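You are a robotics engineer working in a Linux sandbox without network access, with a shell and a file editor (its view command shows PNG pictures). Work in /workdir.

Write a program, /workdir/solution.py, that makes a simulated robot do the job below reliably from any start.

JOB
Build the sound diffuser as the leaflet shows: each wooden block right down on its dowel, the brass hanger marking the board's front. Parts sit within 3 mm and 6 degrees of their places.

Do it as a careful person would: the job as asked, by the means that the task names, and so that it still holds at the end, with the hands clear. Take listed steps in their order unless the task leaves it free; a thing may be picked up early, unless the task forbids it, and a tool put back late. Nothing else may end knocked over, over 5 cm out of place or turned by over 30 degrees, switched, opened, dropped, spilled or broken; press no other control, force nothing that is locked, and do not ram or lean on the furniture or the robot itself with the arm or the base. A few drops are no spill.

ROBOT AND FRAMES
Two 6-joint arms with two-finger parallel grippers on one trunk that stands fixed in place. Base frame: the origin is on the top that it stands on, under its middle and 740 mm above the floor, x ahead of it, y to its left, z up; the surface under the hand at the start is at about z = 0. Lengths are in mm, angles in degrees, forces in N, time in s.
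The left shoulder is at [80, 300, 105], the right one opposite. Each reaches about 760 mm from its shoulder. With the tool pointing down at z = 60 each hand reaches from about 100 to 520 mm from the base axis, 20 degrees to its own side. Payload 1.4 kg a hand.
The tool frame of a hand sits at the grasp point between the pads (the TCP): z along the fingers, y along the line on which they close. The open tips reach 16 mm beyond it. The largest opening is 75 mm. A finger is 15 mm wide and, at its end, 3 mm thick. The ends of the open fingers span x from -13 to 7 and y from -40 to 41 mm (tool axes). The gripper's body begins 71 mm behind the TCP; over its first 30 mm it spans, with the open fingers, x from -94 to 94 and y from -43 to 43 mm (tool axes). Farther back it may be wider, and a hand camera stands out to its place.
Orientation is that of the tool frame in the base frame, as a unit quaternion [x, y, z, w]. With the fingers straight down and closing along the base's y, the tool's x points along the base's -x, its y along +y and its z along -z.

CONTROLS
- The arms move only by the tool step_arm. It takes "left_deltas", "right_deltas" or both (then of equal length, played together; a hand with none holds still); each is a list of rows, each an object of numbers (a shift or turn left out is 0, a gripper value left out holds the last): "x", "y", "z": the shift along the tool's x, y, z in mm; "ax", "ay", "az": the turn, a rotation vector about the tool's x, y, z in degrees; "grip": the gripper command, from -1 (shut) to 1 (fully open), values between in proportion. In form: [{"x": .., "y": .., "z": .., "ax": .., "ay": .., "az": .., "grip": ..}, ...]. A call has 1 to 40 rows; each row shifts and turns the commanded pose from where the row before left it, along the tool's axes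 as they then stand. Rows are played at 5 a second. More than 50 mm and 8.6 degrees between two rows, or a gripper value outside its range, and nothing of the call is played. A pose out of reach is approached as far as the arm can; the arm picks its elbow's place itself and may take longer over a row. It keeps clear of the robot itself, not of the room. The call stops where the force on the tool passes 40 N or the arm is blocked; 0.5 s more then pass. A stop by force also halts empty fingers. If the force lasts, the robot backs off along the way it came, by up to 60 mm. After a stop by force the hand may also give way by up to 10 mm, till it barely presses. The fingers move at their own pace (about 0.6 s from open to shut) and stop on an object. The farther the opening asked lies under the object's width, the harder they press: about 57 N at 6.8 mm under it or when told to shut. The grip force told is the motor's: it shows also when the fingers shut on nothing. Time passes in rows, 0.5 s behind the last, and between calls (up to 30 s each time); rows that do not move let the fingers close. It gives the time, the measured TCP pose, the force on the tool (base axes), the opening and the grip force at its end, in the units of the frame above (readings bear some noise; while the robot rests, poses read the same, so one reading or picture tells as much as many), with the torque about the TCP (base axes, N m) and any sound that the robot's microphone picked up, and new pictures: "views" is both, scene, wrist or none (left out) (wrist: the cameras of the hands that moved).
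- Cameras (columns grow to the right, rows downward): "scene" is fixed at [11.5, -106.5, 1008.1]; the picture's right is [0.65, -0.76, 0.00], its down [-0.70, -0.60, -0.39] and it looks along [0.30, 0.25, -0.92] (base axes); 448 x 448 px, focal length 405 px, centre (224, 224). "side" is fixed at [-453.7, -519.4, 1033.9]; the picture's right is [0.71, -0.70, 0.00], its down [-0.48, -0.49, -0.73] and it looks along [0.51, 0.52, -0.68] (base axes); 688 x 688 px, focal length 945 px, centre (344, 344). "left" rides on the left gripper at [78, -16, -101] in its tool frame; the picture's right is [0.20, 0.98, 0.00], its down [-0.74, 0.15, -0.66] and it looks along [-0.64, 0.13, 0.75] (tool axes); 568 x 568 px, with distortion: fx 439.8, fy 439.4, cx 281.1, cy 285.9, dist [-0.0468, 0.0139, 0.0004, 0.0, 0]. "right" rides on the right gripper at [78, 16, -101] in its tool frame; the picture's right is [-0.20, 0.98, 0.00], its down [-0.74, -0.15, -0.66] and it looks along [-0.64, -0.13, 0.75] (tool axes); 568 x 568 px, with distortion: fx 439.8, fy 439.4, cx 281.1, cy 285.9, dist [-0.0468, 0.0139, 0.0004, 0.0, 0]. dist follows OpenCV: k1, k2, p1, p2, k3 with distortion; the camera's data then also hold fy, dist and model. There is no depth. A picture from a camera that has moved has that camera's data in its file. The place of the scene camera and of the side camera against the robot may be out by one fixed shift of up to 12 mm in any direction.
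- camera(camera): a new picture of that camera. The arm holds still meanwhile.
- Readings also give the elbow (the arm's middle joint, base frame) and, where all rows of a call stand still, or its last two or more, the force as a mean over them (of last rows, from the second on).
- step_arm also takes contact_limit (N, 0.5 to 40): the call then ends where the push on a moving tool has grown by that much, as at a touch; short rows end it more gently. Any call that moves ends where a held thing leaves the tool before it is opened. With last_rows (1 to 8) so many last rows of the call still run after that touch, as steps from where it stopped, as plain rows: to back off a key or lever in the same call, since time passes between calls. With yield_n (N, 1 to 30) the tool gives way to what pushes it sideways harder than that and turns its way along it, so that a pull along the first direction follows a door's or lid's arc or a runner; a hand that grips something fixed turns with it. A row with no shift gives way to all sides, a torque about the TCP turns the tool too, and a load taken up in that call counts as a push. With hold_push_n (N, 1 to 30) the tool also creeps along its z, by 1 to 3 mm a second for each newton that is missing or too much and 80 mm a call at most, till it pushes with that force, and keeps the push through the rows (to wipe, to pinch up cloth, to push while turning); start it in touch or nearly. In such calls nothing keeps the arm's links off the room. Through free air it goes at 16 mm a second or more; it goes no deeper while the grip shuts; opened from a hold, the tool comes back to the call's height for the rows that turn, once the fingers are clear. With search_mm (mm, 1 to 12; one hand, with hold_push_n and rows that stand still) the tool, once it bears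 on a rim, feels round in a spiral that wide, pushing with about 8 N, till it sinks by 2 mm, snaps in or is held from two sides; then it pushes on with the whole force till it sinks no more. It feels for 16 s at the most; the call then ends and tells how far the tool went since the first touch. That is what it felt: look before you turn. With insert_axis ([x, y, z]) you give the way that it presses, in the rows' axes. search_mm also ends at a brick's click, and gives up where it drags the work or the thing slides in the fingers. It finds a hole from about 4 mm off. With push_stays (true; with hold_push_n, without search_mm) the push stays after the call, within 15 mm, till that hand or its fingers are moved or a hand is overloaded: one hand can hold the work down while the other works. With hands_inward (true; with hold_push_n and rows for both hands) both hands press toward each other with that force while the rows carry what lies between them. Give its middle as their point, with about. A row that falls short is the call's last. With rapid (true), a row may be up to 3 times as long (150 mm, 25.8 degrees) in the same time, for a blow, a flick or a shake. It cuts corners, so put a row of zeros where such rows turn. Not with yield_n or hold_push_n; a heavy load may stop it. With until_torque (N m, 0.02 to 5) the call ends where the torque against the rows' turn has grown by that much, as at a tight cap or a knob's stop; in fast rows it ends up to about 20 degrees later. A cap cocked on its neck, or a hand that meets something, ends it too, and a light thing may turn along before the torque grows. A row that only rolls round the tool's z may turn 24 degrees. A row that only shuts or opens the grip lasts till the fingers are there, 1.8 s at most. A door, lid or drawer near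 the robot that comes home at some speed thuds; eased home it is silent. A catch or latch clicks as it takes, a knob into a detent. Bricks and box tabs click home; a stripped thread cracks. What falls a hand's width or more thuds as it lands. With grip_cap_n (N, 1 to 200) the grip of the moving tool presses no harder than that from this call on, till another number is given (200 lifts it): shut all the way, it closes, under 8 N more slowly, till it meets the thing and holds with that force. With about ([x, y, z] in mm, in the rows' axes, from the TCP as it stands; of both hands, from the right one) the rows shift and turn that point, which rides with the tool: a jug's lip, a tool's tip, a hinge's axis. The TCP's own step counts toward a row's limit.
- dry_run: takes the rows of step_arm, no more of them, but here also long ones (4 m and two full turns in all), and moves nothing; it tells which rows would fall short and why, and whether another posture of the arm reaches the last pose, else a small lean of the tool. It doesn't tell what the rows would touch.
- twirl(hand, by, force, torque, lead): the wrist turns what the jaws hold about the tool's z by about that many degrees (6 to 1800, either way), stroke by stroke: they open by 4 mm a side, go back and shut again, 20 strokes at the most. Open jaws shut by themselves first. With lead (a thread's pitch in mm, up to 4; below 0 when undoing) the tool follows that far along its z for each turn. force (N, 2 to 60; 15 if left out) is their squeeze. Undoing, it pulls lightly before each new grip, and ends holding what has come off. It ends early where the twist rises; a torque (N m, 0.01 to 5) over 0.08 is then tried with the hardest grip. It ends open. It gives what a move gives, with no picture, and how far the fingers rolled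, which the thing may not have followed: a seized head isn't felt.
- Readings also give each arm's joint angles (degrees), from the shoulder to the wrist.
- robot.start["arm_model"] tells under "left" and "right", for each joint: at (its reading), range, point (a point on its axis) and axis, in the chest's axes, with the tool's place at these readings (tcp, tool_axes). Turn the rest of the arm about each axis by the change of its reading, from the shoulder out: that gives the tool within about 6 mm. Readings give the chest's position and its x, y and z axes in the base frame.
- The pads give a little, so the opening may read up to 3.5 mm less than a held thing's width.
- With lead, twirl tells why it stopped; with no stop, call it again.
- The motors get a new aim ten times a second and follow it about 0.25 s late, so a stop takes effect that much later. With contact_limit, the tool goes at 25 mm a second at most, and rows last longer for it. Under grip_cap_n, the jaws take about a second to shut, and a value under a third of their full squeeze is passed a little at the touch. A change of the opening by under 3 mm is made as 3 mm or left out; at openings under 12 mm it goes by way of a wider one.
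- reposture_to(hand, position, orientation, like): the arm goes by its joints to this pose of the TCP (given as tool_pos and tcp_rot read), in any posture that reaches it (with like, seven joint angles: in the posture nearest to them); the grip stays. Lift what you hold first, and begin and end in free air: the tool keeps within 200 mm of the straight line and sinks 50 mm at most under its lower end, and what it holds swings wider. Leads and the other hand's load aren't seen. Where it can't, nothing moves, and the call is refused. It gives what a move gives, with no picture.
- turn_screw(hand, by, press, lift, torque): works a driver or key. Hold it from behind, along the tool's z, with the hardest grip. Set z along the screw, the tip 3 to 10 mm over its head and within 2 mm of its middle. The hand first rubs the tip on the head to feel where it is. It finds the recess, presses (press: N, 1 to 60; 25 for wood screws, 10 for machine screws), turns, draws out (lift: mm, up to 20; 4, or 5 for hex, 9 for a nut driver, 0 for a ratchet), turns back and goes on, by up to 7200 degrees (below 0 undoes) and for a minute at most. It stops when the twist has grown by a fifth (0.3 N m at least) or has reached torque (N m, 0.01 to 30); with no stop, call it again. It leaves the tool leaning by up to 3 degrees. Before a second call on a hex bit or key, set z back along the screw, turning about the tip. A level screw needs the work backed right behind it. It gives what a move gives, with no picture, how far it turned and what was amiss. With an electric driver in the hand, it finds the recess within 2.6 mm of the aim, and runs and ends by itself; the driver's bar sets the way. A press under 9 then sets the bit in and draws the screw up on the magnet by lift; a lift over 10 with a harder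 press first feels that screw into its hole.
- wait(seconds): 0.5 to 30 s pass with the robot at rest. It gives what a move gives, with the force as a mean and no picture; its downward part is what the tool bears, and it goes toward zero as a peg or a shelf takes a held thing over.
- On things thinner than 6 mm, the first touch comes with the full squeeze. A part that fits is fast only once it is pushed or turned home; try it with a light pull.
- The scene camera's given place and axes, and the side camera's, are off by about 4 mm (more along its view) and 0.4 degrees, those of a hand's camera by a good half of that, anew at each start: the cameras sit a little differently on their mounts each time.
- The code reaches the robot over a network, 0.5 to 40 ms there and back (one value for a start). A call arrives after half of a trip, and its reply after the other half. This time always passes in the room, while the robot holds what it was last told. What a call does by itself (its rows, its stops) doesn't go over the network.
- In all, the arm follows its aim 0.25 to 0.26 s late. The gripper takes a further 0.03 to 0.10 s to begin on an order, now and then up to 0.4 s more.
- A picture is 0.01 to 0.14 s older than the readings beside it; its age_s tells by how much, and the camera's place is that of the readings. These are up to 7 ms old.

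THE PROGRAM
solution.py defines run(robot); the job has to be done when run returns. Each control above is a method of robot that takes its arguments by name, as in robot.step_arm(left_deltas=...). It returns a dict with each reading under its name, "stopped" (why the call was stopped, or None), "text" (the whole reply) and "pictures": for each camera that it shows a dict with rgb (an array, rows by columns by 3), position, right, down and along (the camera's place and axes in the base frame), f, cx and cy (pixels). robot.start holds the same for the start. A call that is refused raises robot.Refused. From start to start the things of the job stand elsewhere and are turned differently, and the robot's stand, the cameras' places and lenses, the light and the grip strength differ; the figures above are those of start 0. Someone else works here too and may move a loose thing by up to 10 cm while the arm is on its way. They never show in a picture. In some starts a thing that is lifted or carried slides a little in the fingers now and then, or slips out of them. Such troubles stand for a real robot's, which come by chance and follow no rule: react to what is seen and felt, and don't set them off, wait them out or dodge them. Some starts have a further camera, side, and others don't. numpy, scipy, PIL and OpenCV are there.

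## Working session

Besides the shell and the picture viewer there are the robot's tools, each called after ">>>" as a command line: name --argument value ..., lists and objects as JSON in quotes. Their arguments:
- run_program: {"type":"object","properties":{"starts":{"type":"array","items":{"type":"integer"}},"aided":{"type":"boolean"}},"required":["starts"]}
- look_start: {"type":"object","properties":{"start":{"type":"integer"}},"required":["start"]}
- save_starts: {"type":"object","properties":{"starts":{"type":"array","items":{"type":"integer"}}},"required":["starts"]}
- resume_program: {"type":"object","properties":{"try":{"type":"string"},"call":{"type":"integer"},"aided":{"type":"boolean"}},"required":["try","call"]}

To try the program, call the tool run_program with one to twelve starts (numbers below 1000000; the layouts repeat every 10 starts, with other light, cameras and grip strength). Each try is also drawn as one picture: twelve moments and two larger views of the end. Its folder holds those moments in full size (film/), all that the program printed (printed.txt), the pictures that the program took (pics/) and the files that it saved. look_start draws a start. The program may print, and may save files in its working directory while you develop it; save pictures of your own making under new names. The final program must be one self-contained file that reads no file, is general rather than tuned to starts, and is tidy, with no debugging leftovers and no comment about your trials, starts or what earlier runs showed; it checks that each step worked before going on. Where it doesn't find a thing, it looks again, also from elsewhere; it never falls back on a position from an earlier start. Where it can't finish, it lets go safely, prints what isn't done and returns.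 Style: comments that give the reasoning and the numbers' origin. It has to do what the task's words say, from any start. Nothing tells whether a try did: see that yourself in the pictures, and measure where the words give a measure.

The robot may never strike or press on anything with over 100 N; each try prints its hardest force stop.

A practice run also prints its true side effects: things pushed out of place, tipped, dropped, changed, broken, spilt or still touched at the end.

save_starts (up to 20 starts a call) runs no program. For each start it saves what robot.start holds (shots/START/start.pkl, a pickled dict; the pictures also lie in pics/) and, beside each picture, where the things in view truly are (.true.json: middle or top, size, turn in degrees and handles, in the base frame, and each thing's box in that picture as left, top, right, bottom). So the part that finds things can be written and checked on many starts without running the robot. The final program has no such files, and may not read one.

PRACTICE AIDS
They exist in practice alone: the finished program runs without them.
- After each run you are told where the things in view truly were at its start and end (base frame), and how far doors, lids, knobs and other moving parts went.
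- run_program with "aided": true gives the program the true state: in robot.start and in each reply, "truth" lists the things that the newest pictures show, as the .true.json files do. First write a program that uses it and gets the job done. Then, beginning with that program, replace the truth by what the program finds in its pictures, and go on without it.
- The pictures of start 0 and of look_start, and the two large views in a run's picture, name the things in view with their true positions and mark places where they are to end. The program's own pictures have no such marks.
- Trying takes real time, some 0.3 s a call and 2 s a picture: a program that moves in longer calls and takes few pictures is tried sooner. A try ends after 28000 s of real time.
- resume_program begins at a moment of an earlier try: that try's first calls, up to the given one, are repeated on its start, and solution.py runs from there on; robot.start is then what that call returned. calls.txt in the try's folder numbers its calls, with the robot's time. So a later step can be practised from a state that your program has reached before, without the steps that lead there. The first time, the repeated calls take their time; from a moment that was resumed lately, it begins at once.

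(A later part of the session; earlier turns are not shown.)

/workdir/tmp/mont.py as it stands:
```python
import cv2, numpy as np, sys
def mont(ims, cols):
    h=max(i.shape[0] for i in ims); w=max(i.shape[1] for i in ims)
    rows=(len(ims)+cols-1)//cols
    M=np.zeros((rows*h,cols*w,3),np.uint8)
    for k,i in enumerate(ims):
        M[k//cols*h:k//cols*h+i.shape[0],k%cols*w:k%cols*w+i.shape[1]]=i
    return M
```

View /workdir/tmp/a.png

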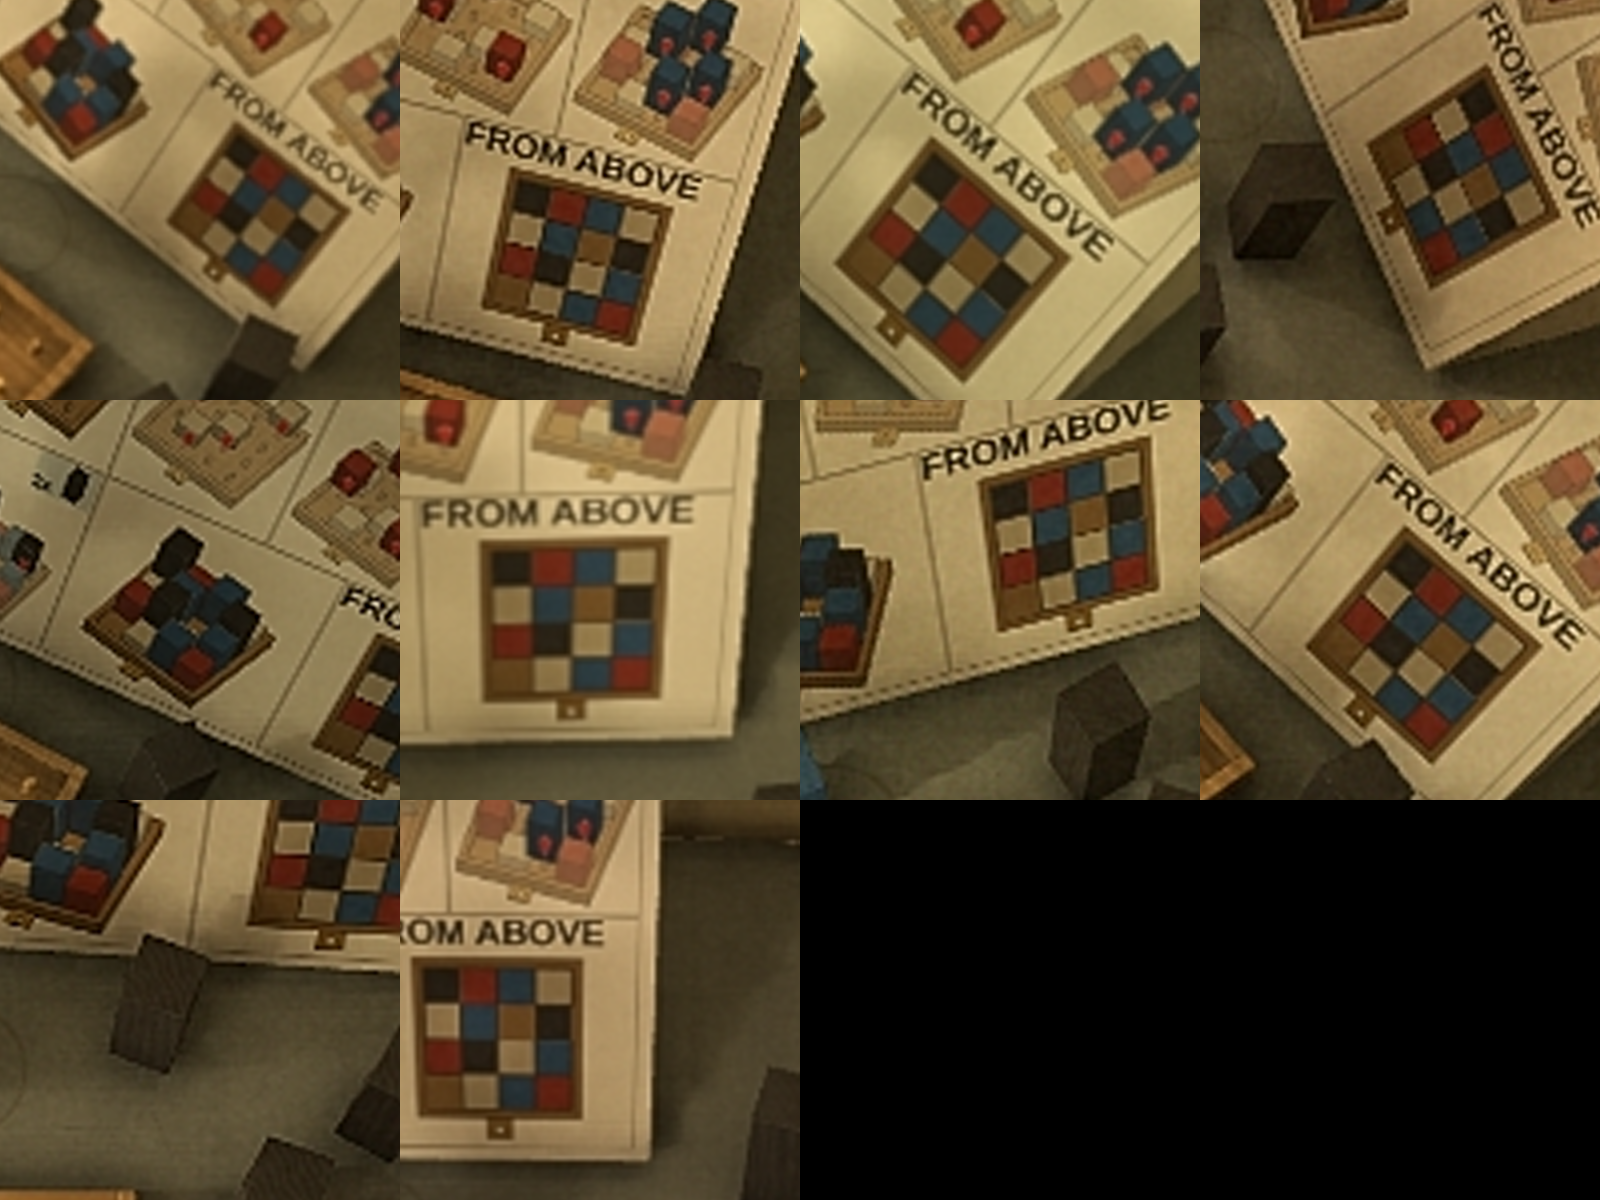

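```bash
cd /workdir; cat > tmp/kin.py <<'E'
import numpy as np, pickle, json
from scipy.spatial.transform import Rotation as Rot
def rv(v): return Rot.from_rotvec(v).as_matrix()
def pose(R,p):
    T=np.eye(4);T[:3,:3]=R;T[:3,3]=p;return T
class Kin:
    def __init__(s,start,side):
        m=start['arm_model'][side]; k=[0,1,3,4,5,6]
        c=np.array(start['chest position'])
        s.q0=np.radians(np.array(m['at'])[k]); s.lim=np.radians(np.array(m['range'])[k])
        s.pt=np.array(m['point'])[k]+c; s.ax=np.array(m['axis'])[k]; s.ax/=np.linalg.norm(s.ax,axis=1)[:,None]
        R=np.array(m['tool_axes']).T; u,_,v=np.linalg.svd(R)
        s.T0=pose(u@v,np.array(m['tcp'])+c)
    def fk(s,q,jac=False):
        T=np.eye(4);A=[];P=[]
        for i in range(6):
            A.append(T[:3,:3]@s.ax[i]);P.append(T[:3,:3]@s.pt[i]+T[:3,3])
            R=rv(s.ax[i]*(q[i]-s.q0[i]));T=T@pose(R,s.pt[i]-R@s.pt[i])
        T=T@s.T0
        if not jac: return T
        A=np.array(A);P=np.array(P)
        return T,np.vstack([np.cross(A,T[:3,3]-P).T,A.T]),P
    def ik(s,T,q=None):
        q=s.q0.copy() if q is None else q.copy()
        W=np.array([1,1,1,200,200,200.])
        for it in range(60):
            F,J,_=s.fk(q,True)
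            e=np.r_[T[:3,3]-F[:3,3],Rot.from_matrix(T[:3,:3]@F[:3,:3].T).as_rotvec()]*W
            if np.linalg.norm(e)<0.05: break
            J=J*W[:,None]
            d=np.linalg.solve(J.T@J+100*np.eye(6),J.T@e)
            d*=min(1,0.4/np.abs(d).max())
            q=np.clip(q+d,s.lim[:,0],s.lim[:,1])
        return q,np.linalg.norm(e)
def down(yaw,tilt):
    return rv([0,0,np.radians(yaw)])@rv([0,-np.radians(tilt),0])@np.diag([-1.,1,-1])
E
python3 - <<'E'
import sys; sys.path.insert(0,'tmp')
from kin import *
np.set_printoptions(precision=1,suppress=True,linewidth=200)
st=pickle.load(open('shots/0/start.pkl','rb'))
K={s:Kin(st,s) for s in ['left','right']}
print(K['left'].T0, down(0,20))
plan=['KRBW','WB.K','RKWB','.WBR']; H=dict(W=26,R=47,B=68,K=89)
def mintilt(k,p,yaws):
    for t in range(0,46,5):
        for y in yaws:
            q,e=k.ik(pose(down(y,t),p))
            if e<0.1 and np.degrees(q[2])<150: return (t,int(y))
    return None
for i in [0,2,7,5,8]:
    th=json.load(open(f'shots/{i}/pics/000_scene.true.json'))['things']
    b=th[0];a=np.radians(b['yaw']+90);R=rv([0,0,a]);c=np.array(b['centre'])+R@[11,0,0];c[2]=0
    print('layout',i)
    for r in range(4):
        out=[]
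        for cc in range(4):
            if plan[r][cc]=='.':out.append('-');continue
            p=c+R@[(1.5-r)*37.5,(1.5-cc)*37.5,H[plan[r][cc]]+10+45]
            y=np.degrees(a)
            out.append((plan[r][cc],mintilt(K['left'],p,[y,y-90]),mintilt(K['right'],p,[y,y+90])))
        print(out)
    for t in th[1:]:
        if 'block' not in t['name']:continue
        p=np.array(t['centre'])+[0,0,t['size'][2]/2+30]
        y=t['yaw']+90
        print('   ',t['name'][:5],t['centre'],t['yaw'],mintilt(K['left'],p,[y,y-90]),mintilt(K['right'],p,[y,y+90]))
for t in (60,100,140,160,170):
    q=K['left'].q0.copy();q[2]=np.radians(t);T,J,P=K['left'].fk(q,True);print(t,np.linalg.norm(P[3]-P[1]))
E
```

```text
[[ -1.   -0.   -0.  397.7]
 [ -0.    1.   -0.  296.5]
 [  0.   -0.   -1.  112.7]
 [  0.    0.    0.    1. ]] [[-0.9  0.   0.3]
 [ 0.   1.   0. ]
 [-0.3  0.  -0.9]]
layout 0
[('K', (0, -92), (40, 88)), ('R', (0, -2), (30, 88)), ('B', (0, -92), (25, 88)), ('W', (0, -2), (10, -2))]
[('W', (0, -2), (30, 88)), ('B', (0, -2), (25, 88)), '-', ('K', (5, -2), (15, 88))]
[('R', (0, -2), (25, 88)), ('K', (0, -2), (25, 88)), ('W', (0, -2), (5, -2)), ('B', (0, -2), (10, -2))]
['-', ('W', (0, -2), (10, -2)), ('B', (0, -2), (10, 88)), ('R', (0, -2), (0, -2))]
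    white [221.0, 234.0, 13.0] -77.0 (0, 13) (30, 103)
    white [321.0, -105.0, 13.0] -80.0 (5, 10) (0, 10)
    white [146.0, 224.0, 13.0] -73.0 (0, 17) (20, 107)
    red d [159.0, -12.0, 24.0] -94.0 (0, -4) (0, -4)
    white [315.0, 224.0, 13.0] -93.0 (0, -3) (35, 87)
    red d [312.0, -30.0, 24.0] -108.0 (0, -18) (0, -18)
    blue  [299.0, 285.0, 34.0] -76.0 (0, 14) None
    red d [181.0, -68.0, 24.0] -93.0 (0, -3) (0, -3)
    blue  [385.0, 221.0, 34.0] -90.0 (0, 0) None
    black [376.0, -47.0, 45.0] -111.0 (15, -21) (0, -21)
    blue  [412.0, 322.0, 34.0] -63.0 (0, 27) None
    black [387.0, -121.0, 45.0] -110.0 (30, -20) (0, -20)
    blue  [448.0, 246.0, 34.0] -81.0 (0, 9) None
    black [455.0, -70.0, 45.0] -78.0 (35, -78) (10, 12)
layout 2
[('K', (10, -5), None), ('R', (0, -95), (35, 85)), ('B', (10, -5), (35, -5)), ('W', (5, -95), (20, -5))]
[('W', (0, -5), (35, 85)), ('B', (0, -95), (35, 85)), '-', ('K', (10, -5), (25, -5))]
[('R', (0, -5), (30, 85)), ('K', (0, -5), (30, 85)), ('W', (0, -5), (15, -5)), ('B', (0, -95), (15, -5))]
['-', ('W', (0, -5), (15, 85)), ('B', (0, -5), (15, 85)), ('R', (0, -5), (5, -5))]
    white [260.0, 233.0, 13.0] -91.0 (0, -1) (30, 89)
    white [160.0, 62.0, 13.0] -158.0 (0, -68) (0, 22)
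    white [178.0, 196.0, 13.0] -52.0 (0, 38) (15, 38)
    red d [153.0, -9.0, 24.0] -90.0 (0, 0) (0, 0)
    white [315.0, 221.0, 13.0] -87.0 (0, 3) (35, 93)
    red d [320.0, -36.0, 24.0] -104.0 (0, -14) (0, -14)
    blue  [331.0, 274.0, 34.0] -99.0 (0, -9) None
    red d [297.0, -120.0, 24.0] -67.0 (10, -67) (0, 23)
    blue  [396.0, 236.0, 34.0] -97.0 (0, -7) None
    black [375.0, -66.0, 45.0] -87.0 (20, 3) (0, 3)
    blue  [441.0, 320.0, 34.0] -124.0 (0, -34) None
    black [385.0, -163.0, 45.0] -113.0 (40, -23) (0, -23)
    blue  [460.0, 238.0, 34.0] -87.0 (0, 3) None
    black [437.0, -102.0, 45.0] -104.0 (35, -14) (5, -14)
layout 7
[('K', (10, -6), (45, 84)), ('R', (5, -6), (35, 84)), ('B', (15, -6), (30, 84)), ('W', (10, -6), (15, -6))]
[('W', (0, -6), (35, 84)), ('B', (0, -96), (30, 84)), '-', ('K', (15, -6), (20, 84))]
[('R', (0, -6), (30, 84)), ('K', (0, -96), (30, 84)), ('W', (0, -6), (10, -6)), ('B', (5, -6), (10, 84))]
['-', ('W', (0, -6), (15, -6)), ('B', (0, -6), (15, -6)), ('R', (0, -6), (0, -6))]
    white [210.0, 231.0, 13.0] -107.0 (0, -17) (25, 73)
    white [312.0, -107.0, 13.0] -92.0 (5, -2) (0, -2)
    white [157.0, 164.0, 13.0] -63.0 (0, 27) (5, 27)
    red d [126.0, -37.0, 24.0] -54.0 (0, 36) (0, 36)
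    white [234.0, 96.0, 13.0] -96.0 (0, -6) (0, -6)
    red d [311.0, -41.0, 24.0] -90.0 (0, 0) (0, 0)
    blue  [310.0, 313.0, 34.0] -85.0 (0, 5) None
    red d [329.0, -166.0, 24.0] -127.0 (25, -37) (0, -37)
    blue  [369.0, 222.0, 34.0] -81.0 (0, 9) None
    black [383.0, -54.0, 45.0] -91.0 (20, -1) (0, 89)
    blue  [411.0, 306.0, 34.0] -88.0 (0, 2) None
    black [423.0, -145.0, 45.0] -74.0 (40, -74) (0, 106)
    blue  [479.0, 250.0, 34.0] -77.0 (0, -77) None
    black [466.0, -59.0, 45.0] -103.0 (30, -13) (15, -13)
layout 5
[('K', (10, 0), (40, 0)), ('R', (5, 0), (25, 0)), ('B', (15, 0), (20, 0)), ('W', (15, 0), (10, 0))]
[('W', (0, 0), (20, 90)), ('B', (5, 0), (20, 0)), '-', ('K', (20, 0), (15, 0))]
[('R', (0, 0), (20, 0)), ('K', (5, 0), (20, 0)), ('W', (0, 0), (0, 0)), ('B', (10, 0), (5, 0))]
['-', ('W', (0, 0), (0, 0)), ('B', (0, 0), (5, 0)), ('R', (0, 0), (0, 0))]
    white [203.0, 132.0, 13.0] -123.0 (0, -33) (0, -33)
    white [241.0, -108.0, 13.0] -94.0 (0, -4) (0, -4)
    white [197.0, 225.0, 13.0] -64.0 (0, 26) (25, 116)
    red d [134.0, -48.0, 24.0] -57.0 (0, 33) (0, 33)
    white [303.0, 178.0, 13.0] -91.0 (0, -1) (25, 89)
    red d [221.0, 8.0, 24.0] 31.0 (0, 31) (0, 121)
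    blue  [300.0, 234.0, 34.0] -82.0 (0, 8) (40, 98)
    red d [320.0, -103.0, 24.0] -66.0 (10, -66) (0, 24)
    blue  [373.0, 170.0, 34.0] -88.0 (0, 2) (35, 92)
    black [384.0, -98.0, 45.0] -78.0 (25, -78) (0, 12)
    blue  [408.0, 264.0, 34.0] -121.0 (0, -31) None
    black [381.0, -208.0, 45.0] -71.0 (40, -71) (0, 19)
    blue  [462.0, 204.0, 34.0] -87.0 (0, 3) None
    black [452.0, -138.0, 45.0] -84.0 (45, -84) (5, 6)
layout 8
[('K', (0, 4), (25, 94)), ('R', (0, 4), (15, 4)), ('B', (5, 4), (10, 4)), ('W', (0, 4), (0, 4))]
[('W', (0, 4), (10, 4)), ('B', (0, 4), (10, 4)), '-', ('K', (10, 4), (5, 4))]
[('R', (0, 4), (10, 4)), ('K', (0, 4), (10, 94)), ('W', (0, 4), (0, 4)), ('B', (0, 4), (0, 4))]
['-', ('W', (0, 4), (0, 4)), ('B', (0, 4), (0, 4)), ('R', (0, 4), (0, 4))]
    white [200.0, 180.0, 13.0] -103.0 (0, -13) (15, 77)
    white [249.0, -120.0, 13.0] -81.0 (0, 9) (0, 9)
    white [265.0, 188.0, 13.0] -80.0 (0, 10) (20, 100)
    red d [126.0, -76.0, 24.0] -113.0 (0, -23) (0, -23)
    white [371.0, 176.0, 13.0] 109.0 None None
    red d [319.0, -105.0, 24.0] -20.0 (10, -20) (0, 70)
    blue  [323.0, 236.0, 34.0] -104.0 (0, -14) (40, 76)
    red d [367.0, -184.0, 24.0] -58.0 (30, -58) (0, 32)
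    blue  [464.0, 97.0, 34.0] -95.0 (5, -95) (40, 85)
    black [389.0, -105.0, 45.0] -106.0 (30, -16) (0, -16)
    blue  [414.0, 247.0, 34.0] -97.0 (0, -7) None
    black [449.0, -163.0, 45.0] -115.0 (45, -25) (5, -25)
    blue  [438.0, 171.0, 34.0] 111.0 None None
    black [488.0, -37.0, 45.0] -108.0 (30, -18) (25, -18)
60 474.8646991925029
100 376.96023698665374
140 233.68563006056854
160 150.35861007343192
170 106.92795349610424
```

```bash
cd /workdir; cat > tmp/base.py <<'E'
import numpy as np, pickle, os, sys
from scipy.spatial.transform import Rotation as Rot
np.set_printoptions(precision=1,suppress=True,linewidth=200)
def rv(v): return Rot.from_rotvec(v).as_matrix()
def pose(R,p):
    T=np.eye(4);T[:3,:3]=R;T[:3,3]=p;return T
def down(yaw,tilt):
    return rv([0,0,np.radians(yaw)])@rv([0,-np.radians(tilt),0])@np.diag([-1.,1,-1])
def meas(r,s): return pose(Rot.from_quat(r[s+'_tcp_rot']).as_matrix(),r[s+'_tool_pos'])
def diff(A,B): return np.r_[A[:3,3]-B[:3,3],np.degrees(Rot.from_matrix(A[:3,:3]@B[:3,:3].T).as_rotvec())]
LOG=[]
class Arm:
    def __init__(s,robot,side):
        s.robot=robot;s.side=side;s.r=robot.start;s.cmd=meas(s.r,side)
    def go(s,T,speed=30,rs=6,grip=None,still=0,**kw):
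        A=s.cmd
        w=Rot.from_matrix(A[:3,:3].T@T[:3,:3]).as_rotvec();d=T[:3,3]-A[:3,3]
        n=int(max(1,np.ceil(np.linalg.norm(d)/speed),np.ceil(np.degrees(np.linalg.norm(w))/rs)))
        rows=[]
        for i in range(n):
            t=(A[:3,:3]@rv(w*i/n)).T@d/n;a=np.degrees(w/n)
            rows.append(dict(zip(['x','y','z','ax','ay','az'],map(float,[*t,*a]))))
            if grip is not None: rows[-1]['grip']=grip
        rows+=[{'x':0.}]*still
        s.r=s.robot.step_arm(**{s.side+'_deltas':rows},**kw);s.cmd=T.copy()
        r=s.r
        print(s.side,'t',r['time'],'cmd',T[:3,3],'err',diff(meas(r,s.side),T),'F',r[s.side+'_contact_force'],'w',r[s.side+'_gripper_width'],r['stopped'])
        LOG.append(dict(r,cmd=T.copy(),side=s.side))
        return r
def dump(): pickle.dump(LOG,open('log.pkl','wb'))
E
cat tmp/base.py > solution.py; cat >> solution.py <<'E'
def run(robot):
    print(os.getcwd(), os.path.exists('/workdir/tmp/base.py'), os.cpu_count(), sys.version)
    LOG.append(dict(robot.start))
    th=robot.start['truth']
    print(str(th)[:500])
    L=Arm(robot,'left')
    c=np.array([338,102,0.])
    L.go(pose(down(0,0),[380,296,170]),views='wrist')
    print(L.r['text']); print(L.r.keys())
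    for off,yaw,tilt in [([-20,0,170],0,0),([-80,0,170],0,0),([-60,0,130],0,-15),([-30,0,110],0,0),([-30,0,110],-30,0),([-30,30,110],-60,0),([0,60,120],-90,0),([-30,0,80],0,0),([0,0,70],0,10),([-30,0,200],0,-25),([-100,0,250],0,-20),([-100,-100,200],-20,-10),([-100,100,200],0,-10)]:
        L.go(pose(down(yaw,tilt),c+off),views='wrist',still=2)
    for g in [0.3,-0.05,-1]:
        L.go(L.cmd,grip=g,still=3,views='wrist')
    T=L.cmd.copy()
    for ax in range(3):
        for d in [1,1,1,1,1,1,-1,-1,-1,-1,-1,-1]:
            T=T.copy();T[ax,3]+=d;L.go(T)
    dump()
E
```

```text
(no output)
```

>>> run_program --starts '[0]' --aided true

```text
start 0: the program ran to its end; ended at 56 s after 53 calls; force stops 0; side effects: none; picture: runs/002_start0/film.png
truly, at the start (base frame, mm): diffuser board middle [327.0, 102.0, 16.0], turned -92.0 degrees; white diffuser block middle [221.0, 234.0, 13.0], turned -77.0 degrees; white diffuser block middle [321.0, -105.0, 13.0], turned -80.0 degrees; white diffuser block middle [146.0, 224.0, 13.0], turned -73.0 degrees; red diffuser block middle [159.0, -12.0, 24.0], turned -94.0 degrees; white diffuser block middle [315.0, 224.0, 13.0], turned -93.0 degrees; red diffuser block middle [312.0, -30.0, 24.0], turned -108.0 degrees; blue diffuser block middle [299.0, 285.0, 34.0], turned -76.0 degrees; red diffuser block middle [181.0, -68.0, 24.0], turned -93.0 degrees; blue diffuser block middle [385.0, 221.0, 34.0], turned -90.0 degrees; black diffuser block middle [376.0, -47.0, 45.0], turned -111.0 degrees; blue diffuser block middle [412.0, 322.0, 34.0], turned -63.0 degrees; black diffuser block middle [387.0, -121.0, 45.0], turned -110.0 degrees; blue diffuser block middle [448.0, 246.0, 34.0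], turned -81.0 degrees; black diffuser block middle [455.0, -70.0, 45.0], turned -78.0 degrees; orange knob middle [415.0, 410.0, 9.0], turned -180.0 degrees
truly, at the end (base frame, mm): diffuser board middle [327.0, 102.0, 16.0], turned -92.0 degrees; white diffuser block middle [221.0, 234.0, 13.0], turned -77.0 degrees; white diffuser block middle [321.0, -105.0, 13.0], turned -80.0 degrees; white diffuser block middle [146.0, 224.0, 13.0], turned -73.0 degrees; red diffuser block middle [159.0, -12.0, 24.0], turned -94.0 degrees; white diffuser block middle [315.0, 224.0, 13.0], turned -93.0 degrees; red diffuser block middle [252.0, -44.0, 24.0], turned -108.0 degrees; blue diffuser block middle [299.0, 285.0, 34.0], turned -76.0 degrees; red diffuser block middle [181.0, -68.0, 24.0], turned -93.0 degrees; blue diffuser block middle [385.0, 221.0, 34.0], turned -90.0 degrees; black diffuser block middle [376.0, -47.0, 45.0], turned -111.0 degrees; blue diffuser block middle [412.0, 322.0, 34.0], turned -63.0 degrees; black diffuser block middle [387.0, -121.0, 45.0], turned -110.0 degrees; blue diffuser block middle [448.0, 246.0, 34.0], turned -81.0 degrees; black diffuser block middle [455.0, -70.0, 45.0], turned -78.0 degrees; white piano key middle [307.0, 371.0, 8.0], turned -91.0 degrees
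] err [ 20.7   0.8 -92.9   0.1 -16.9  -0.2] F [1.9, -1.0, 0.5] w 0.0 None
left t 40.6 cmd [238. 204. 200.] err [ 20.7   0.1 -93.    0.1 -16.9  -0.1] F [1.2, -0.6, 0.6] w 0.0 None
left t 41.3 cmd [238. 205. 200.] err [ 19.9   0.5 -93.2   0.1 -16.9  -0.2] F [0.6, -0.7, 0.4] w 0.0 None
left t 42.0 cmd [238. 206. 200.] err [ 20.   -0.1 -93.3   0.2 -16.8  -0.1] F [1.0, -0.4, 0.2] w 0.0 None
left t 42.8 cmd [238. 207. 200.] err [ 20.6   0.2 -93.3   0.2 -16.8  -0.1] F [1.5, -1.3, 0.4] w 0.0 None
left t 43.5 cmd [238. 208. 200.] err [ 20.2   1.1 -93.4   0.2 -16.8  -0.1] F [0.4, -0.6, 0.2] w 0.0 None
left t 44.2 cmd [238. 207. 200.] err [ 20.2   1.8 -93.4   0.2 -16.8  -0.2] F [0.3, 0.2, 0.1] w 0.0 None
left t 44.9 cmd [238. 206. 200.] err [ 19.8   1.9 -93.5   0.2 -16.8  -0.2] F [0.4, 0.6, -0.7] w 0.0 None
left t 45.6 cmd [238. 205. 200.] err [ 19.1   2.1 -93.3   0.2 -16.8  -0.2] F [-0.6, -0.2, -0.3] w 0.0 None
left t 46.4 cmd [238. 204. 200.] err [ 19.2   2.9 -93.2   0.2 -16.8  -0.2] F [-0.9, 1.2, -1.0] w 0.0 None
left t 47.1 cmd [238. 203. 200.] err [ 18.7   2.1 -93.5   0.1 -16.8  -0.1] F [-0.9, -0.2, -3.0] w 0.0 None
left t 47.8 cmd [238. 202. 200.] err [ 18.9   2.5 -93.2   0.1 -16.8  -0.2] F [-1.2, -0.5, -1.0] w 0.0 None
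left t 48.5 cmd [238. 202. 201.] err [ 18.9   2.5 -94.2   0.1 -16.9  -0.4] F [-0.6, 1.1, -1.8] w 0.0 None
left t 49.3 cmd [238. 202. 202.] err [ 18.7   2.4 -94.6   0.1 -16.8  -0.2] F [-0.6, 0.8, -0.2] w 0.0 None
left t 50.0 cmd [238. 202. 203.] err [ 18.1   2.4 -94.9   0.1 -16.8  -0.2] F [-2.8, 1.0, -3.3] w 0.0 None
left t 50.7 cmd [238. 202. 204.] err [ 18.9   1.8 -93.7   0.1 -16.9  -0.2] F [-0.5, 0.9, -0.8] w 0.0 None
left t 51.4 cmd [238. 202. 205.] err [ 18.2   1.7 -94.6   0.1 -16.8  -0.2] F [-0.9, 0.3, -0.5] w 0.0 None
left t 52.1 cmd [238. 202. 206.] err [ 18.5   1.4 -94.4   0.1 -16.9  -0.2] F [-0.1, 0.7, -0.8] w 0.0 None
left t 52.9 cmd [238. 202. 205.] err [ 18.6   1.5 -93.4   0.1 -16.9  -0.2] F [0.8, 0.2, -0.2] w 0.0 None
left t 53.6 cmd [238. 202. 204.] err [ 18.6   1.6 -92.5   0.1 -16.9  -0.2] F [-0.3, 0.5, -0.6] w 0.0 None
left t 54.3 cmd [238. 202. 203.] err [ 18.9   1.4 -91.8  -0.  -17.   -0.2] F [2.7, -0.9, 1.3] w 0.0 None
left t 55.0 cmd [238. 202. 202.] err [ 18.8   1.  -92.2  -0.  -17.   -0.3] F [3.2, -0.2, 0.8] w 0.0 None
left t 55.8 cmd [238. 202. 201.] err [ 19.8   0.8 -91.9   0.1 -17.2  -0. ] F [3.8, 0.1, 2.2] w 0.0 None
left t 56.5 cmd [238. 202. 200.] err [ 19.8   0.9 -91.9   0.  -17.1   0. ] F [0.8, 0.7, 0.9] w 0.0 None
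```

```bash
cd /workdir; ls runs/002_start0 runs/002_start0/pics; head -60 runs/002_start0/printed.txt | cut -c1-260; head -20 runs/002_start0/calls.txt | cut -c1-200
```

```text
runs/002_start0:
calls.txt
film
film.png
log.pkl
pics
printed.txt
solution.py

runs/002_start0/pics:
000_left.json
000_left.png
000_right.json
000_right.png
000_scene.json
000_scene.png
000_side.json
000_side.png
001_left.json
001_left.png
002_left.json
002_left.png
003_left.json
003_left.png
004_left.json
004_left.png
006_left.json
006_left.png
007_left.json
007_left.png
008_left.json
008_left.png
010_left.json
010_left.png
011_left.json
011_left.png
013_left.json
013_left.png
014_left.json
014_left.png
015_left.json
015_left.png
016_left.json
016_left.png
018_left.json
018_left.png
019_left.json
019_left.png
020_left.json
020_left.png
022_left.json
022_left.png
/workdir/runs/002_start0 True 2 3.13.15 (main, Aug  5 2026, 12:25:43) [GCC 15.3.0]
[{'name': 'diffuser board', 'centre': [327.0, 102.0, 16.0], 'size': [164.0, 186.0, 32.0], 'yaw': -92.0, 'tilt': 0, 'foot_top_z': [0.0, 32.0]}, {'name': 'white diffuser block', 'centre': [221.0, 234.0, 13.0], 'size': [35.0, 35.0, 26.0], 'yaw': -77.0, 'tilt': 0,
left t 1.0 cmd [380. 296. 170.] err [  2.2  -0.1 -12.3  -0.2   0.1  -0.1] F [5.3, 0.2, 1.9] w 75.0 None
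time: 1.0
left_tool_pos: [382.2, 295.9, 157.7]
left_tcp_rot: [0.001, 1.0, -0.002, -0.001]
left_contact_force: [5.3, 0.2, 1.9]
left_moment: [-0.07, 0.05, -0.02]
left_gripper_width: 75.0
left_finger_force: 0.1
left_joint angles: [0.6, 22.1, 0.0, 70.6, 87.4, 89.8, 0.4]
left_elbow: [179.0, 298.9, 350.0]
left hand out of reach, approached as far as the arm can: row 2 (row 2: joint 4 at its end (1 is at the shoulder); short by 10.0 mm and 0.0 degrees)
right_tool_pos: [398.2, -295.7, 119.8]
right_tcp_rot: [-0.001, 1.0, 0.003, -0.017]
right_contact_force: [0.3, 0.1, 1.1]
right_moment: [-0.01, -0.03, -0.01]
right_gripper_width: 75.0
right_finger_force: 0.1
right_joint angles: [0.5, 26.7, 0.0, 73.1, 82.1, 89.6, 0.4]
right_elbow: [198.1, -298.8, 341.0]
left joints allow a turn about the tool's z of: [120.0, -120.0]
chest position: [0.1, 0.0, 104.8]
chest axes: [[1.0, 0.0, 0.0], [0.0, 1.0, 0.0], [0.0, 0.0, 1.0]]
dict_keys(['stopped', 'text', 'time', 'left_tool_pos', 'left_tcp_rot', 'left_contact_force', 'left_moment', 'left_gripper_width', 'left_finger_force', 'left_joint angles', 'left_elbow', 'left hand out of reach, approached as far as the arm can', 'right_tool_po
left t 3.3 cmd [318. 102. 170.] err [ 2.4 -0.7 -7.8 -1.  -0.1 -0.2] F [-1.3, 1.6, -1.0] w 75.0 None
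left t 4.7 cmd [258. 102. 170.] err [ 1.  -0.3 -8.3 -0.6  0.7 -0.2] F [1.1, -0.9, 0.8] w 75.0 None
left t 6.2 cmd [278. 102. 130.] err [ 1.7  0.9 -9.  -0.2 -0.7  0. ] F [-1.1, 0.6, 0.1] w 75.0 None
left t 7.8 cmd [308. 102. 110.] err [  2.1   1.1 -10.7  -0.1   0.5   0.2] F [-1.3, 0.0, -0.8] w 75.0 None
left t 9.7 cmd [308. 102. 110.] err [ 1.9  1.1 -9.9 -0.1 -0.1  0.3] F [-1.1, 1.9, -0.9] w 75.0 None
left t 11.6 cmd [308. 132. 110.] err [  2.3   1.  -10.7   0.4   0.2   0.1] F [1.8, -1.2, 0.4] w 75.0 None
left t 13.6 cmd [338. 162. 120.] err [  3.1  -1.3 -11.3   0.2  -0.1  -0.2] F [1.2, -0.7, 0.5] w 75.0 None
left t 17.5 cmd [308. 102.  80.] err [  2.2   1.5 -11.7   0.1   0.1  -0.3] F [2.5, -0.8, 0.2] w 75.0 None
left t 18.8 cmd [338. 102.  70.] err [  1.1  -0.9 -11.8   0.1   0.6   0.1] F [0.9, -0.8, 0.3] w 75.0 None
left t 20.2 cmd [308. 102. 200.] err [ 15.4   0.6 -72.5   0.2 -17.3  -0. ] F [-1.6, 0.4, -0.6] w 75.0 None
left t 21.7 cmd [238. 102. 250.] err [  4.8   0.1 -96.4  -0.2 -16.3  -0.2] F [1.4, -0.4, 0.9] w 75.0 None
left t 23.4 cmd [238.   2. 200.] err [ 17.9   1.4 -92.6  -0.1 -16.6   0.2] F [-0.4, 0.9, -1.3] w 75.0 None
left t 25.8 cmd [238. 202. 200.] err [ 20.    0.8 -93.6   0.4 -16.8   0.1] F [1.5, -1.0, 0.8] w 75.0 None
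left t 27.3 cmd [238. 202. 200.] err [ 19.5   1.  -93.8   0.4 -16.9   0.1] F [1.3, -0.7, 0.5] w 49.0 None
left t 28.8 cmd [238. 202. 200.] err [ 20.    0.9 -93.9   0.4 -17.    0.1] F [1.1, -0.5, 0.7] w 36.0 None
left t 30.4 cmd [238. 202. 200.] err [ 19.8   1.  -94.    0.4 -17.    0.2] F [1.0, -1.0, 1.6] w 0.0 None
left t 31.1 cmd [239. 202. 200.] err [ 18.8   1.  -94.    0.4 -17.    0.2] F [0.2, -0.2, -0.2] w 0.0 None
left t 31.8 cmd [240. 202. 200.] err [ 17.9   1.1 -93.9   0.2 -17.    0.2] F [-0.3, -1.0, -0.4] w 0.0 None
left t 32.7 cmd [241. 202. 200.] err [ 19.1   1.5 -93.1  -0.  -16.9  -0.1] F [-3.9, 1.5, -3.2] w 0.0 None
left t 33.4 cmd [242. 202. 200.] err [ 18.5   1.7 -93.1   0.1 -16.9  -0.2] F [-1.3, 0.1, -1.1] w 0.0 None
left t 34.1 cmd [243. 202. 200.] err [ 18.9   1.6 -92.4   0.1 -17.   -0.2] F [-1.4, 0.6, 0.0] w 0.0 None
left t 34.8 cmd [244. 202. 200.] err [ 18.4   1.3 -92.    0.1 -17.   -0.2] F [-2.7, 0.4, -1.1] w 0.0 None
left t 35.5 cmd [243. 202. 200.] err [ 19.6   0.9 -91.5  -0.  -17.1  -0.2] F [0.5, -1.0, -0.6] w 0.0 None
left t 36.3 cmd [242. 202. 200.] err [ 20.4   0.3 -91.4  -0.  -17.2  -0.3] F [0.5, -0.5, -0.5] w 0.0 None
left t 37.0 cmd [241. 202. 200.] err [ 20.7   1.2 -92.2   0.1 -17.   -0.2] F [1.6, -1.4, 0.3] w 0.0 None
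left t 37.7 cmd [240. 202. 200.] err [ 20.9   1.3 -92.5   0.1 -16.9  -0.2] F [1.9, -0.8, 0.5] w 0.0 None
left t 38.4 cmd [239. 202. 200.] err [ 20.6   0.7 -92.7   0.1 -16.9  -0.2] F [1.2, -0.6, 0.9] w 0.0 None
left t 39.2 cmd [238. 202. 200.] err [ 21.1   1.1 -92.8   0.1 -16.9  -0.2] F [3.0, -1.0, 1.9] w 0.0 None
left t 39.9 cmd [238. 203. 200.] err [ 20.7   0.8 -92.9   0.1 -16.9  -0.2] F [1.9, -1.0, 0.5] w 0.0 None
left t 40.6 cmd [238. 204. 200.] err [ 20.7   0.1 -93.    0.1 -16.9  -0.1] F [1.2, -0.6, 0.6] w 0.0 None
left t 41.3 cmd [238. 205. 200.] err [ 19.9   0.5 -93.2   0.1 -16.9  -0.2] F [0.6, -0.7, 0.4] w 0.0 None
left t 42.0 cmd [238. 206. 200.] err [ 20.   -0.1 -93.3   0.2 -16.8  -0.1] F [1.0, -0.4, 0.2] w 0.0 None
left t 42.8 cmd [238. 207. 200.] err [ 20.6   0.2 -93.3   0.2 -16.8  -0.1] F [1.5, -1.3, 0.4] w 0.0 None
left t 43.5 cmd [238. 208. 200.] err [ 20.2   1.1 -93.4   0.2 -16.8  -0.1] F [0.4, -0.6, 0.2] w 0.0 None
left t 44.2 cmd [238. 207. 200.] err [ 20.2   1.8 -93.4   0.2 -16.8  -0.2] F [0.3, 0.2, 0.1] w 0.0 None
1 1.0 s step_arm
2 3.3 s step_arm
3 4.7 s step_arm
4 6.2 s step_arm
5 7.8 s step_arm
6 9.7 s step_arm
7 11.6 s step_arm
8 13.6 s step_arm
9 17.5 s step_arm
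10 18.8 s step_arm
11 20.2 s step_arm
12 21.7 s step_arm
13 23.4 s step_arm
14 25.8 s step_arm
15 27.3 s step_arm
16 28.8 s step_arm
17 30.4 s step_arm
18 31.1 s step_arm
19 31.8 s step_arm
20 32.7 s step_arm
```

```bash
cd /workdir; python3 - <<'E'
import sys; sys.path.insert(0,'tmp')
from mont import *
import pickle
L=pickle.load(open('runs/002_start0/log.pkl','rb'))
ims=[r['pictures']['left']['rgb'][...,::-1] for r in L if r['pictures'] and 'left' in r['pictures']]
print(len(ims))
cv2.imwrite('tmp/a.png',mont([ims[i] for i in (2,3,5,7,9,12)],3))
print(L[3]['truth'])
E
```

```text
18
[{'name': 'diffuser board', 'centre': [327.0, 102.0, 16.0], 'size': [164.0, 186.0, 32.0], 'yaw': -92.0, 'tilt': 0, 'foot_top_z': [0.0, 32.0]}, {'name': 'white diffuser block', 'centre': [221.0, 234.0, 13.0], 'size': [35.0, 35.0, 26.0], 'yaw': -77.0, 'tilt': 0, 'foot_top_z': [0.0, 26.0]}, {'name': 'white diffuser block', 'centre': [321.0, -105.0, 13.0], 'size': [35.0, 35.0, 26.0], 'yaw': -80.0, 'tilt': 0, 'foot_top_z': [0.0, 26.0]}, {'name': 'white diffuser block', 'centre': [146.0, 224.0, 13.0], 'size': [35.0, 35.0, 26.0], 'yaw': -73.0, 'tilt': 0, 'foot_top_z': [0.0, 26.0]}, {'name': 'red diffuser block', 'centre': [159.0, -12.0, 24.0], 'size': [35.0, 35.0, 47.0], 'yaw': -94.0, 'tilt': 0, 'foot_top_z': [0.0, 47.0]}, {'name': 'white diffuser block', 'centre': [315.0, 224.0, 13.0], 'size': [35.0, 35.0, 26.0], 'yaw': -93.0, 'tilt': 0, 'foot_top_z': [0.0, 26.0]}, {'name': 'red diffuser block', 'centre': [312.0, -30.0, 24.0], 'size': [35.0, 35.0, 47.0], 'yaw': -108.0, 'tilt': 0, 'foot_top_z': [0.0, 47.0]}, {'name': 'blue diffuser block', 'centre': [299.0, 285.0, 34.0], 'size': [35.0, 35.0, 68.0], 'yaw': -76.0, 'tilt': 0, 'foot_top_z': [0.0, 68.0]}, {'name': 'red diffuser block', 'centre': [181.0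, -68.0, 24.0], 'size': [35.0, 35.0, 47.0], 'yaw': -93.0, 'tilt': 0, 'foot_top_z': [0.0, 47.0]}, {'name': 'blue diffuser block', 'centre': [385.0, 221.0, 34.0], 'size': [35.0, 35.0, 68.0], 'yaw': -90.0, 'tilt': 0, 'foot_top_z': [0.0, 68.0]}, {'name': 'black diffuser block', 'centre': [376.0, -47.0, 45.0], 'size': [35.0, 35.0, 89.0], 'yaw': -111.0, 'tilt': 0, 'foot_top_z': [0.0, 89.0]}, {'name': 'blue diffuser block', 'centre': [412.0, 322.0, 34.0], 'size': [35.0, 35.0, 68.0], 'yaw': -63.0, 'tilt': 0, 'foot_top_z': [0.0, 68.0]}, {'name': 'black diffuser block', 'centre': [387.0, -121.0, 45.0], 'size': [35.0, 35.0, 89.0], 'yaw': -110.0, 'tilt': 0, 'foot_top_z': [0.0, 89.0]}, {'name': 'blue diffuser block', 'centre': [448.0, 246.0, 34.0], 'size': [35.0, 35.0, 68.0], 'yaw': -81.0, 'tilt': 0, 'foot_top_z': [0.0, 68.0]}, {'name': 'black diffuser block', 'centre': [455.0, -70.0, 45.0], 'size': [35.0, 35.0, 89.0], 'yaw': -78.0, 'tilt': 0, 'foot_top_z': [0.0, 89.0]}, {'name': 'white piano key', 'centre': [307.0, 371.0, 8.0], 'size': [22.0, 128.0, 16.0], 'yaw': -91.0, 'tilt': 0, 'foot_top_z': [0.0, 16.0]}]
```

View /workdir/tmp/a.png

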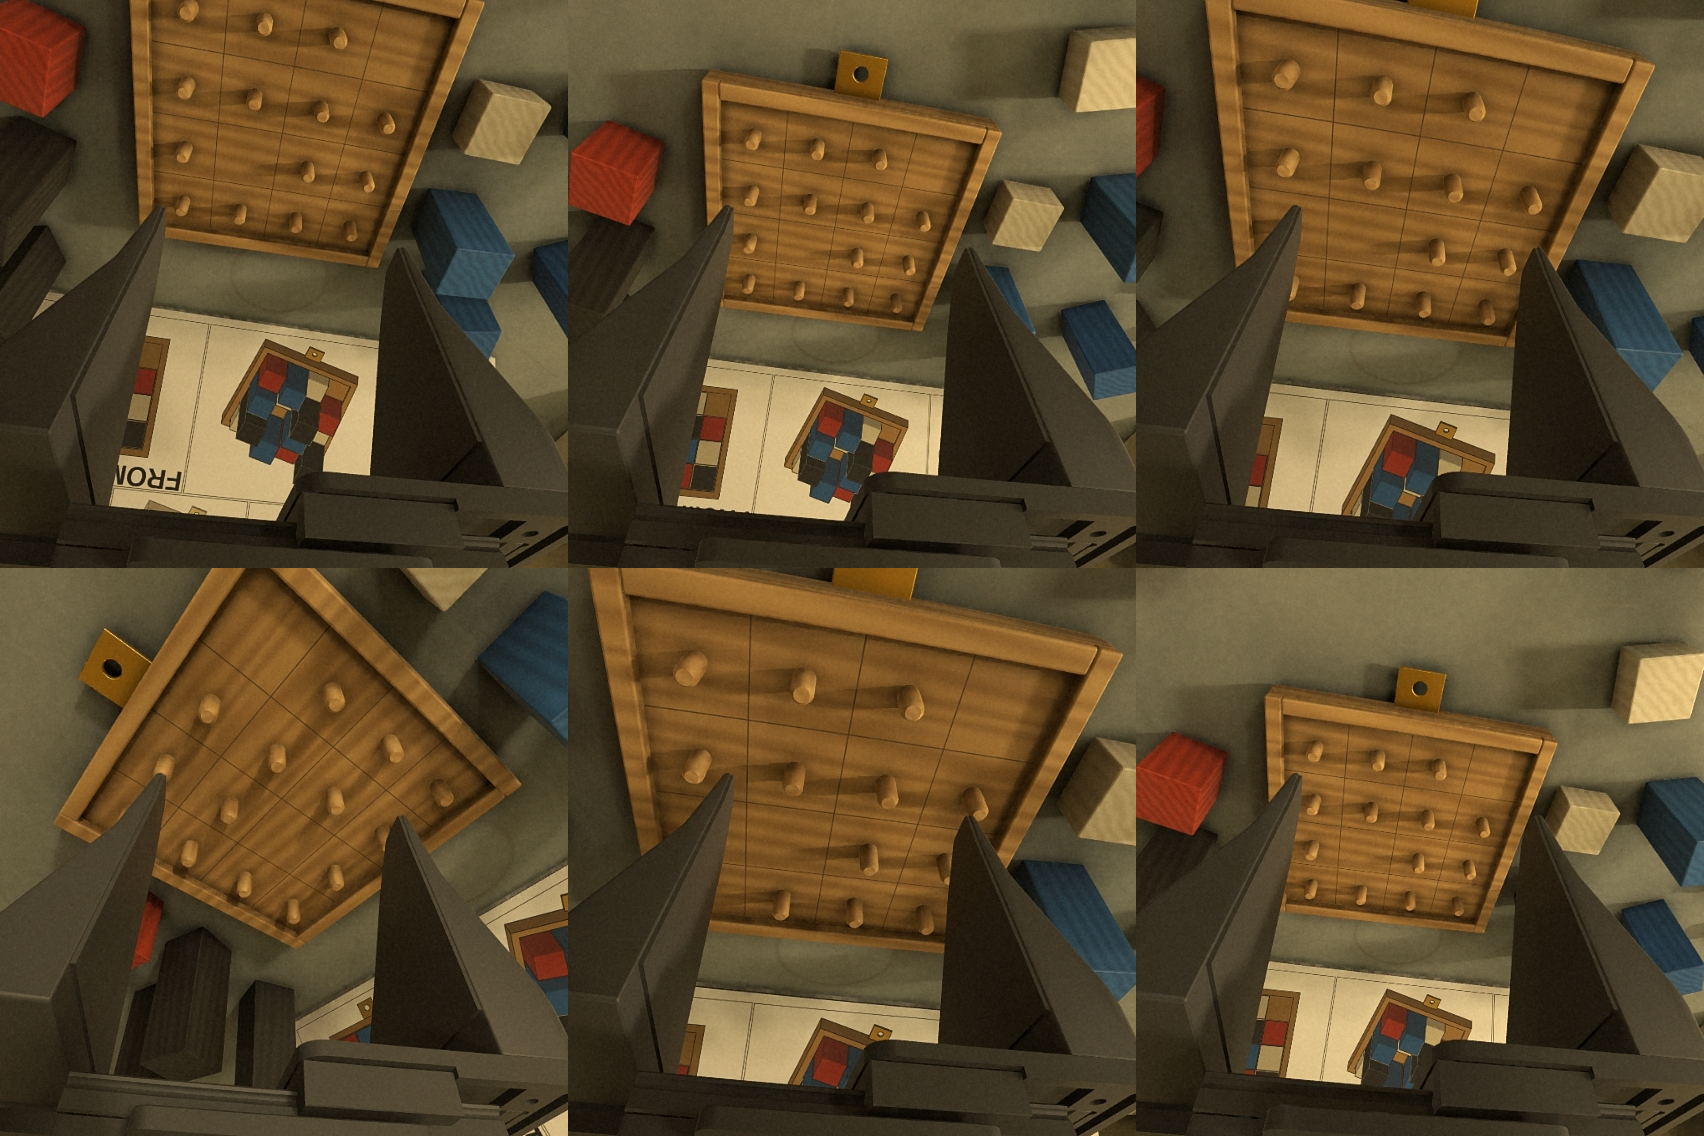

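```bash
cd /workdir; python3 - <<'E'
import sys; sys.path.insert(0,'tmp')
from mont import *
import pickle
L=pickle.load(open('runs/002_start0/log.pkl','rb'))
ims=[r['pictures']['left']['rgb'][...,::-1] for r in L if r['pictures'] and 'left' in r['pictures']]
a=cv2.resize(ims[3][30:350,110:450],None,fx=4,fy=4,interpolation=cv2.INTER_CUBIC)
cv2.imwrite('tmp/a.png',a)
E
```

```text
(no output)
```

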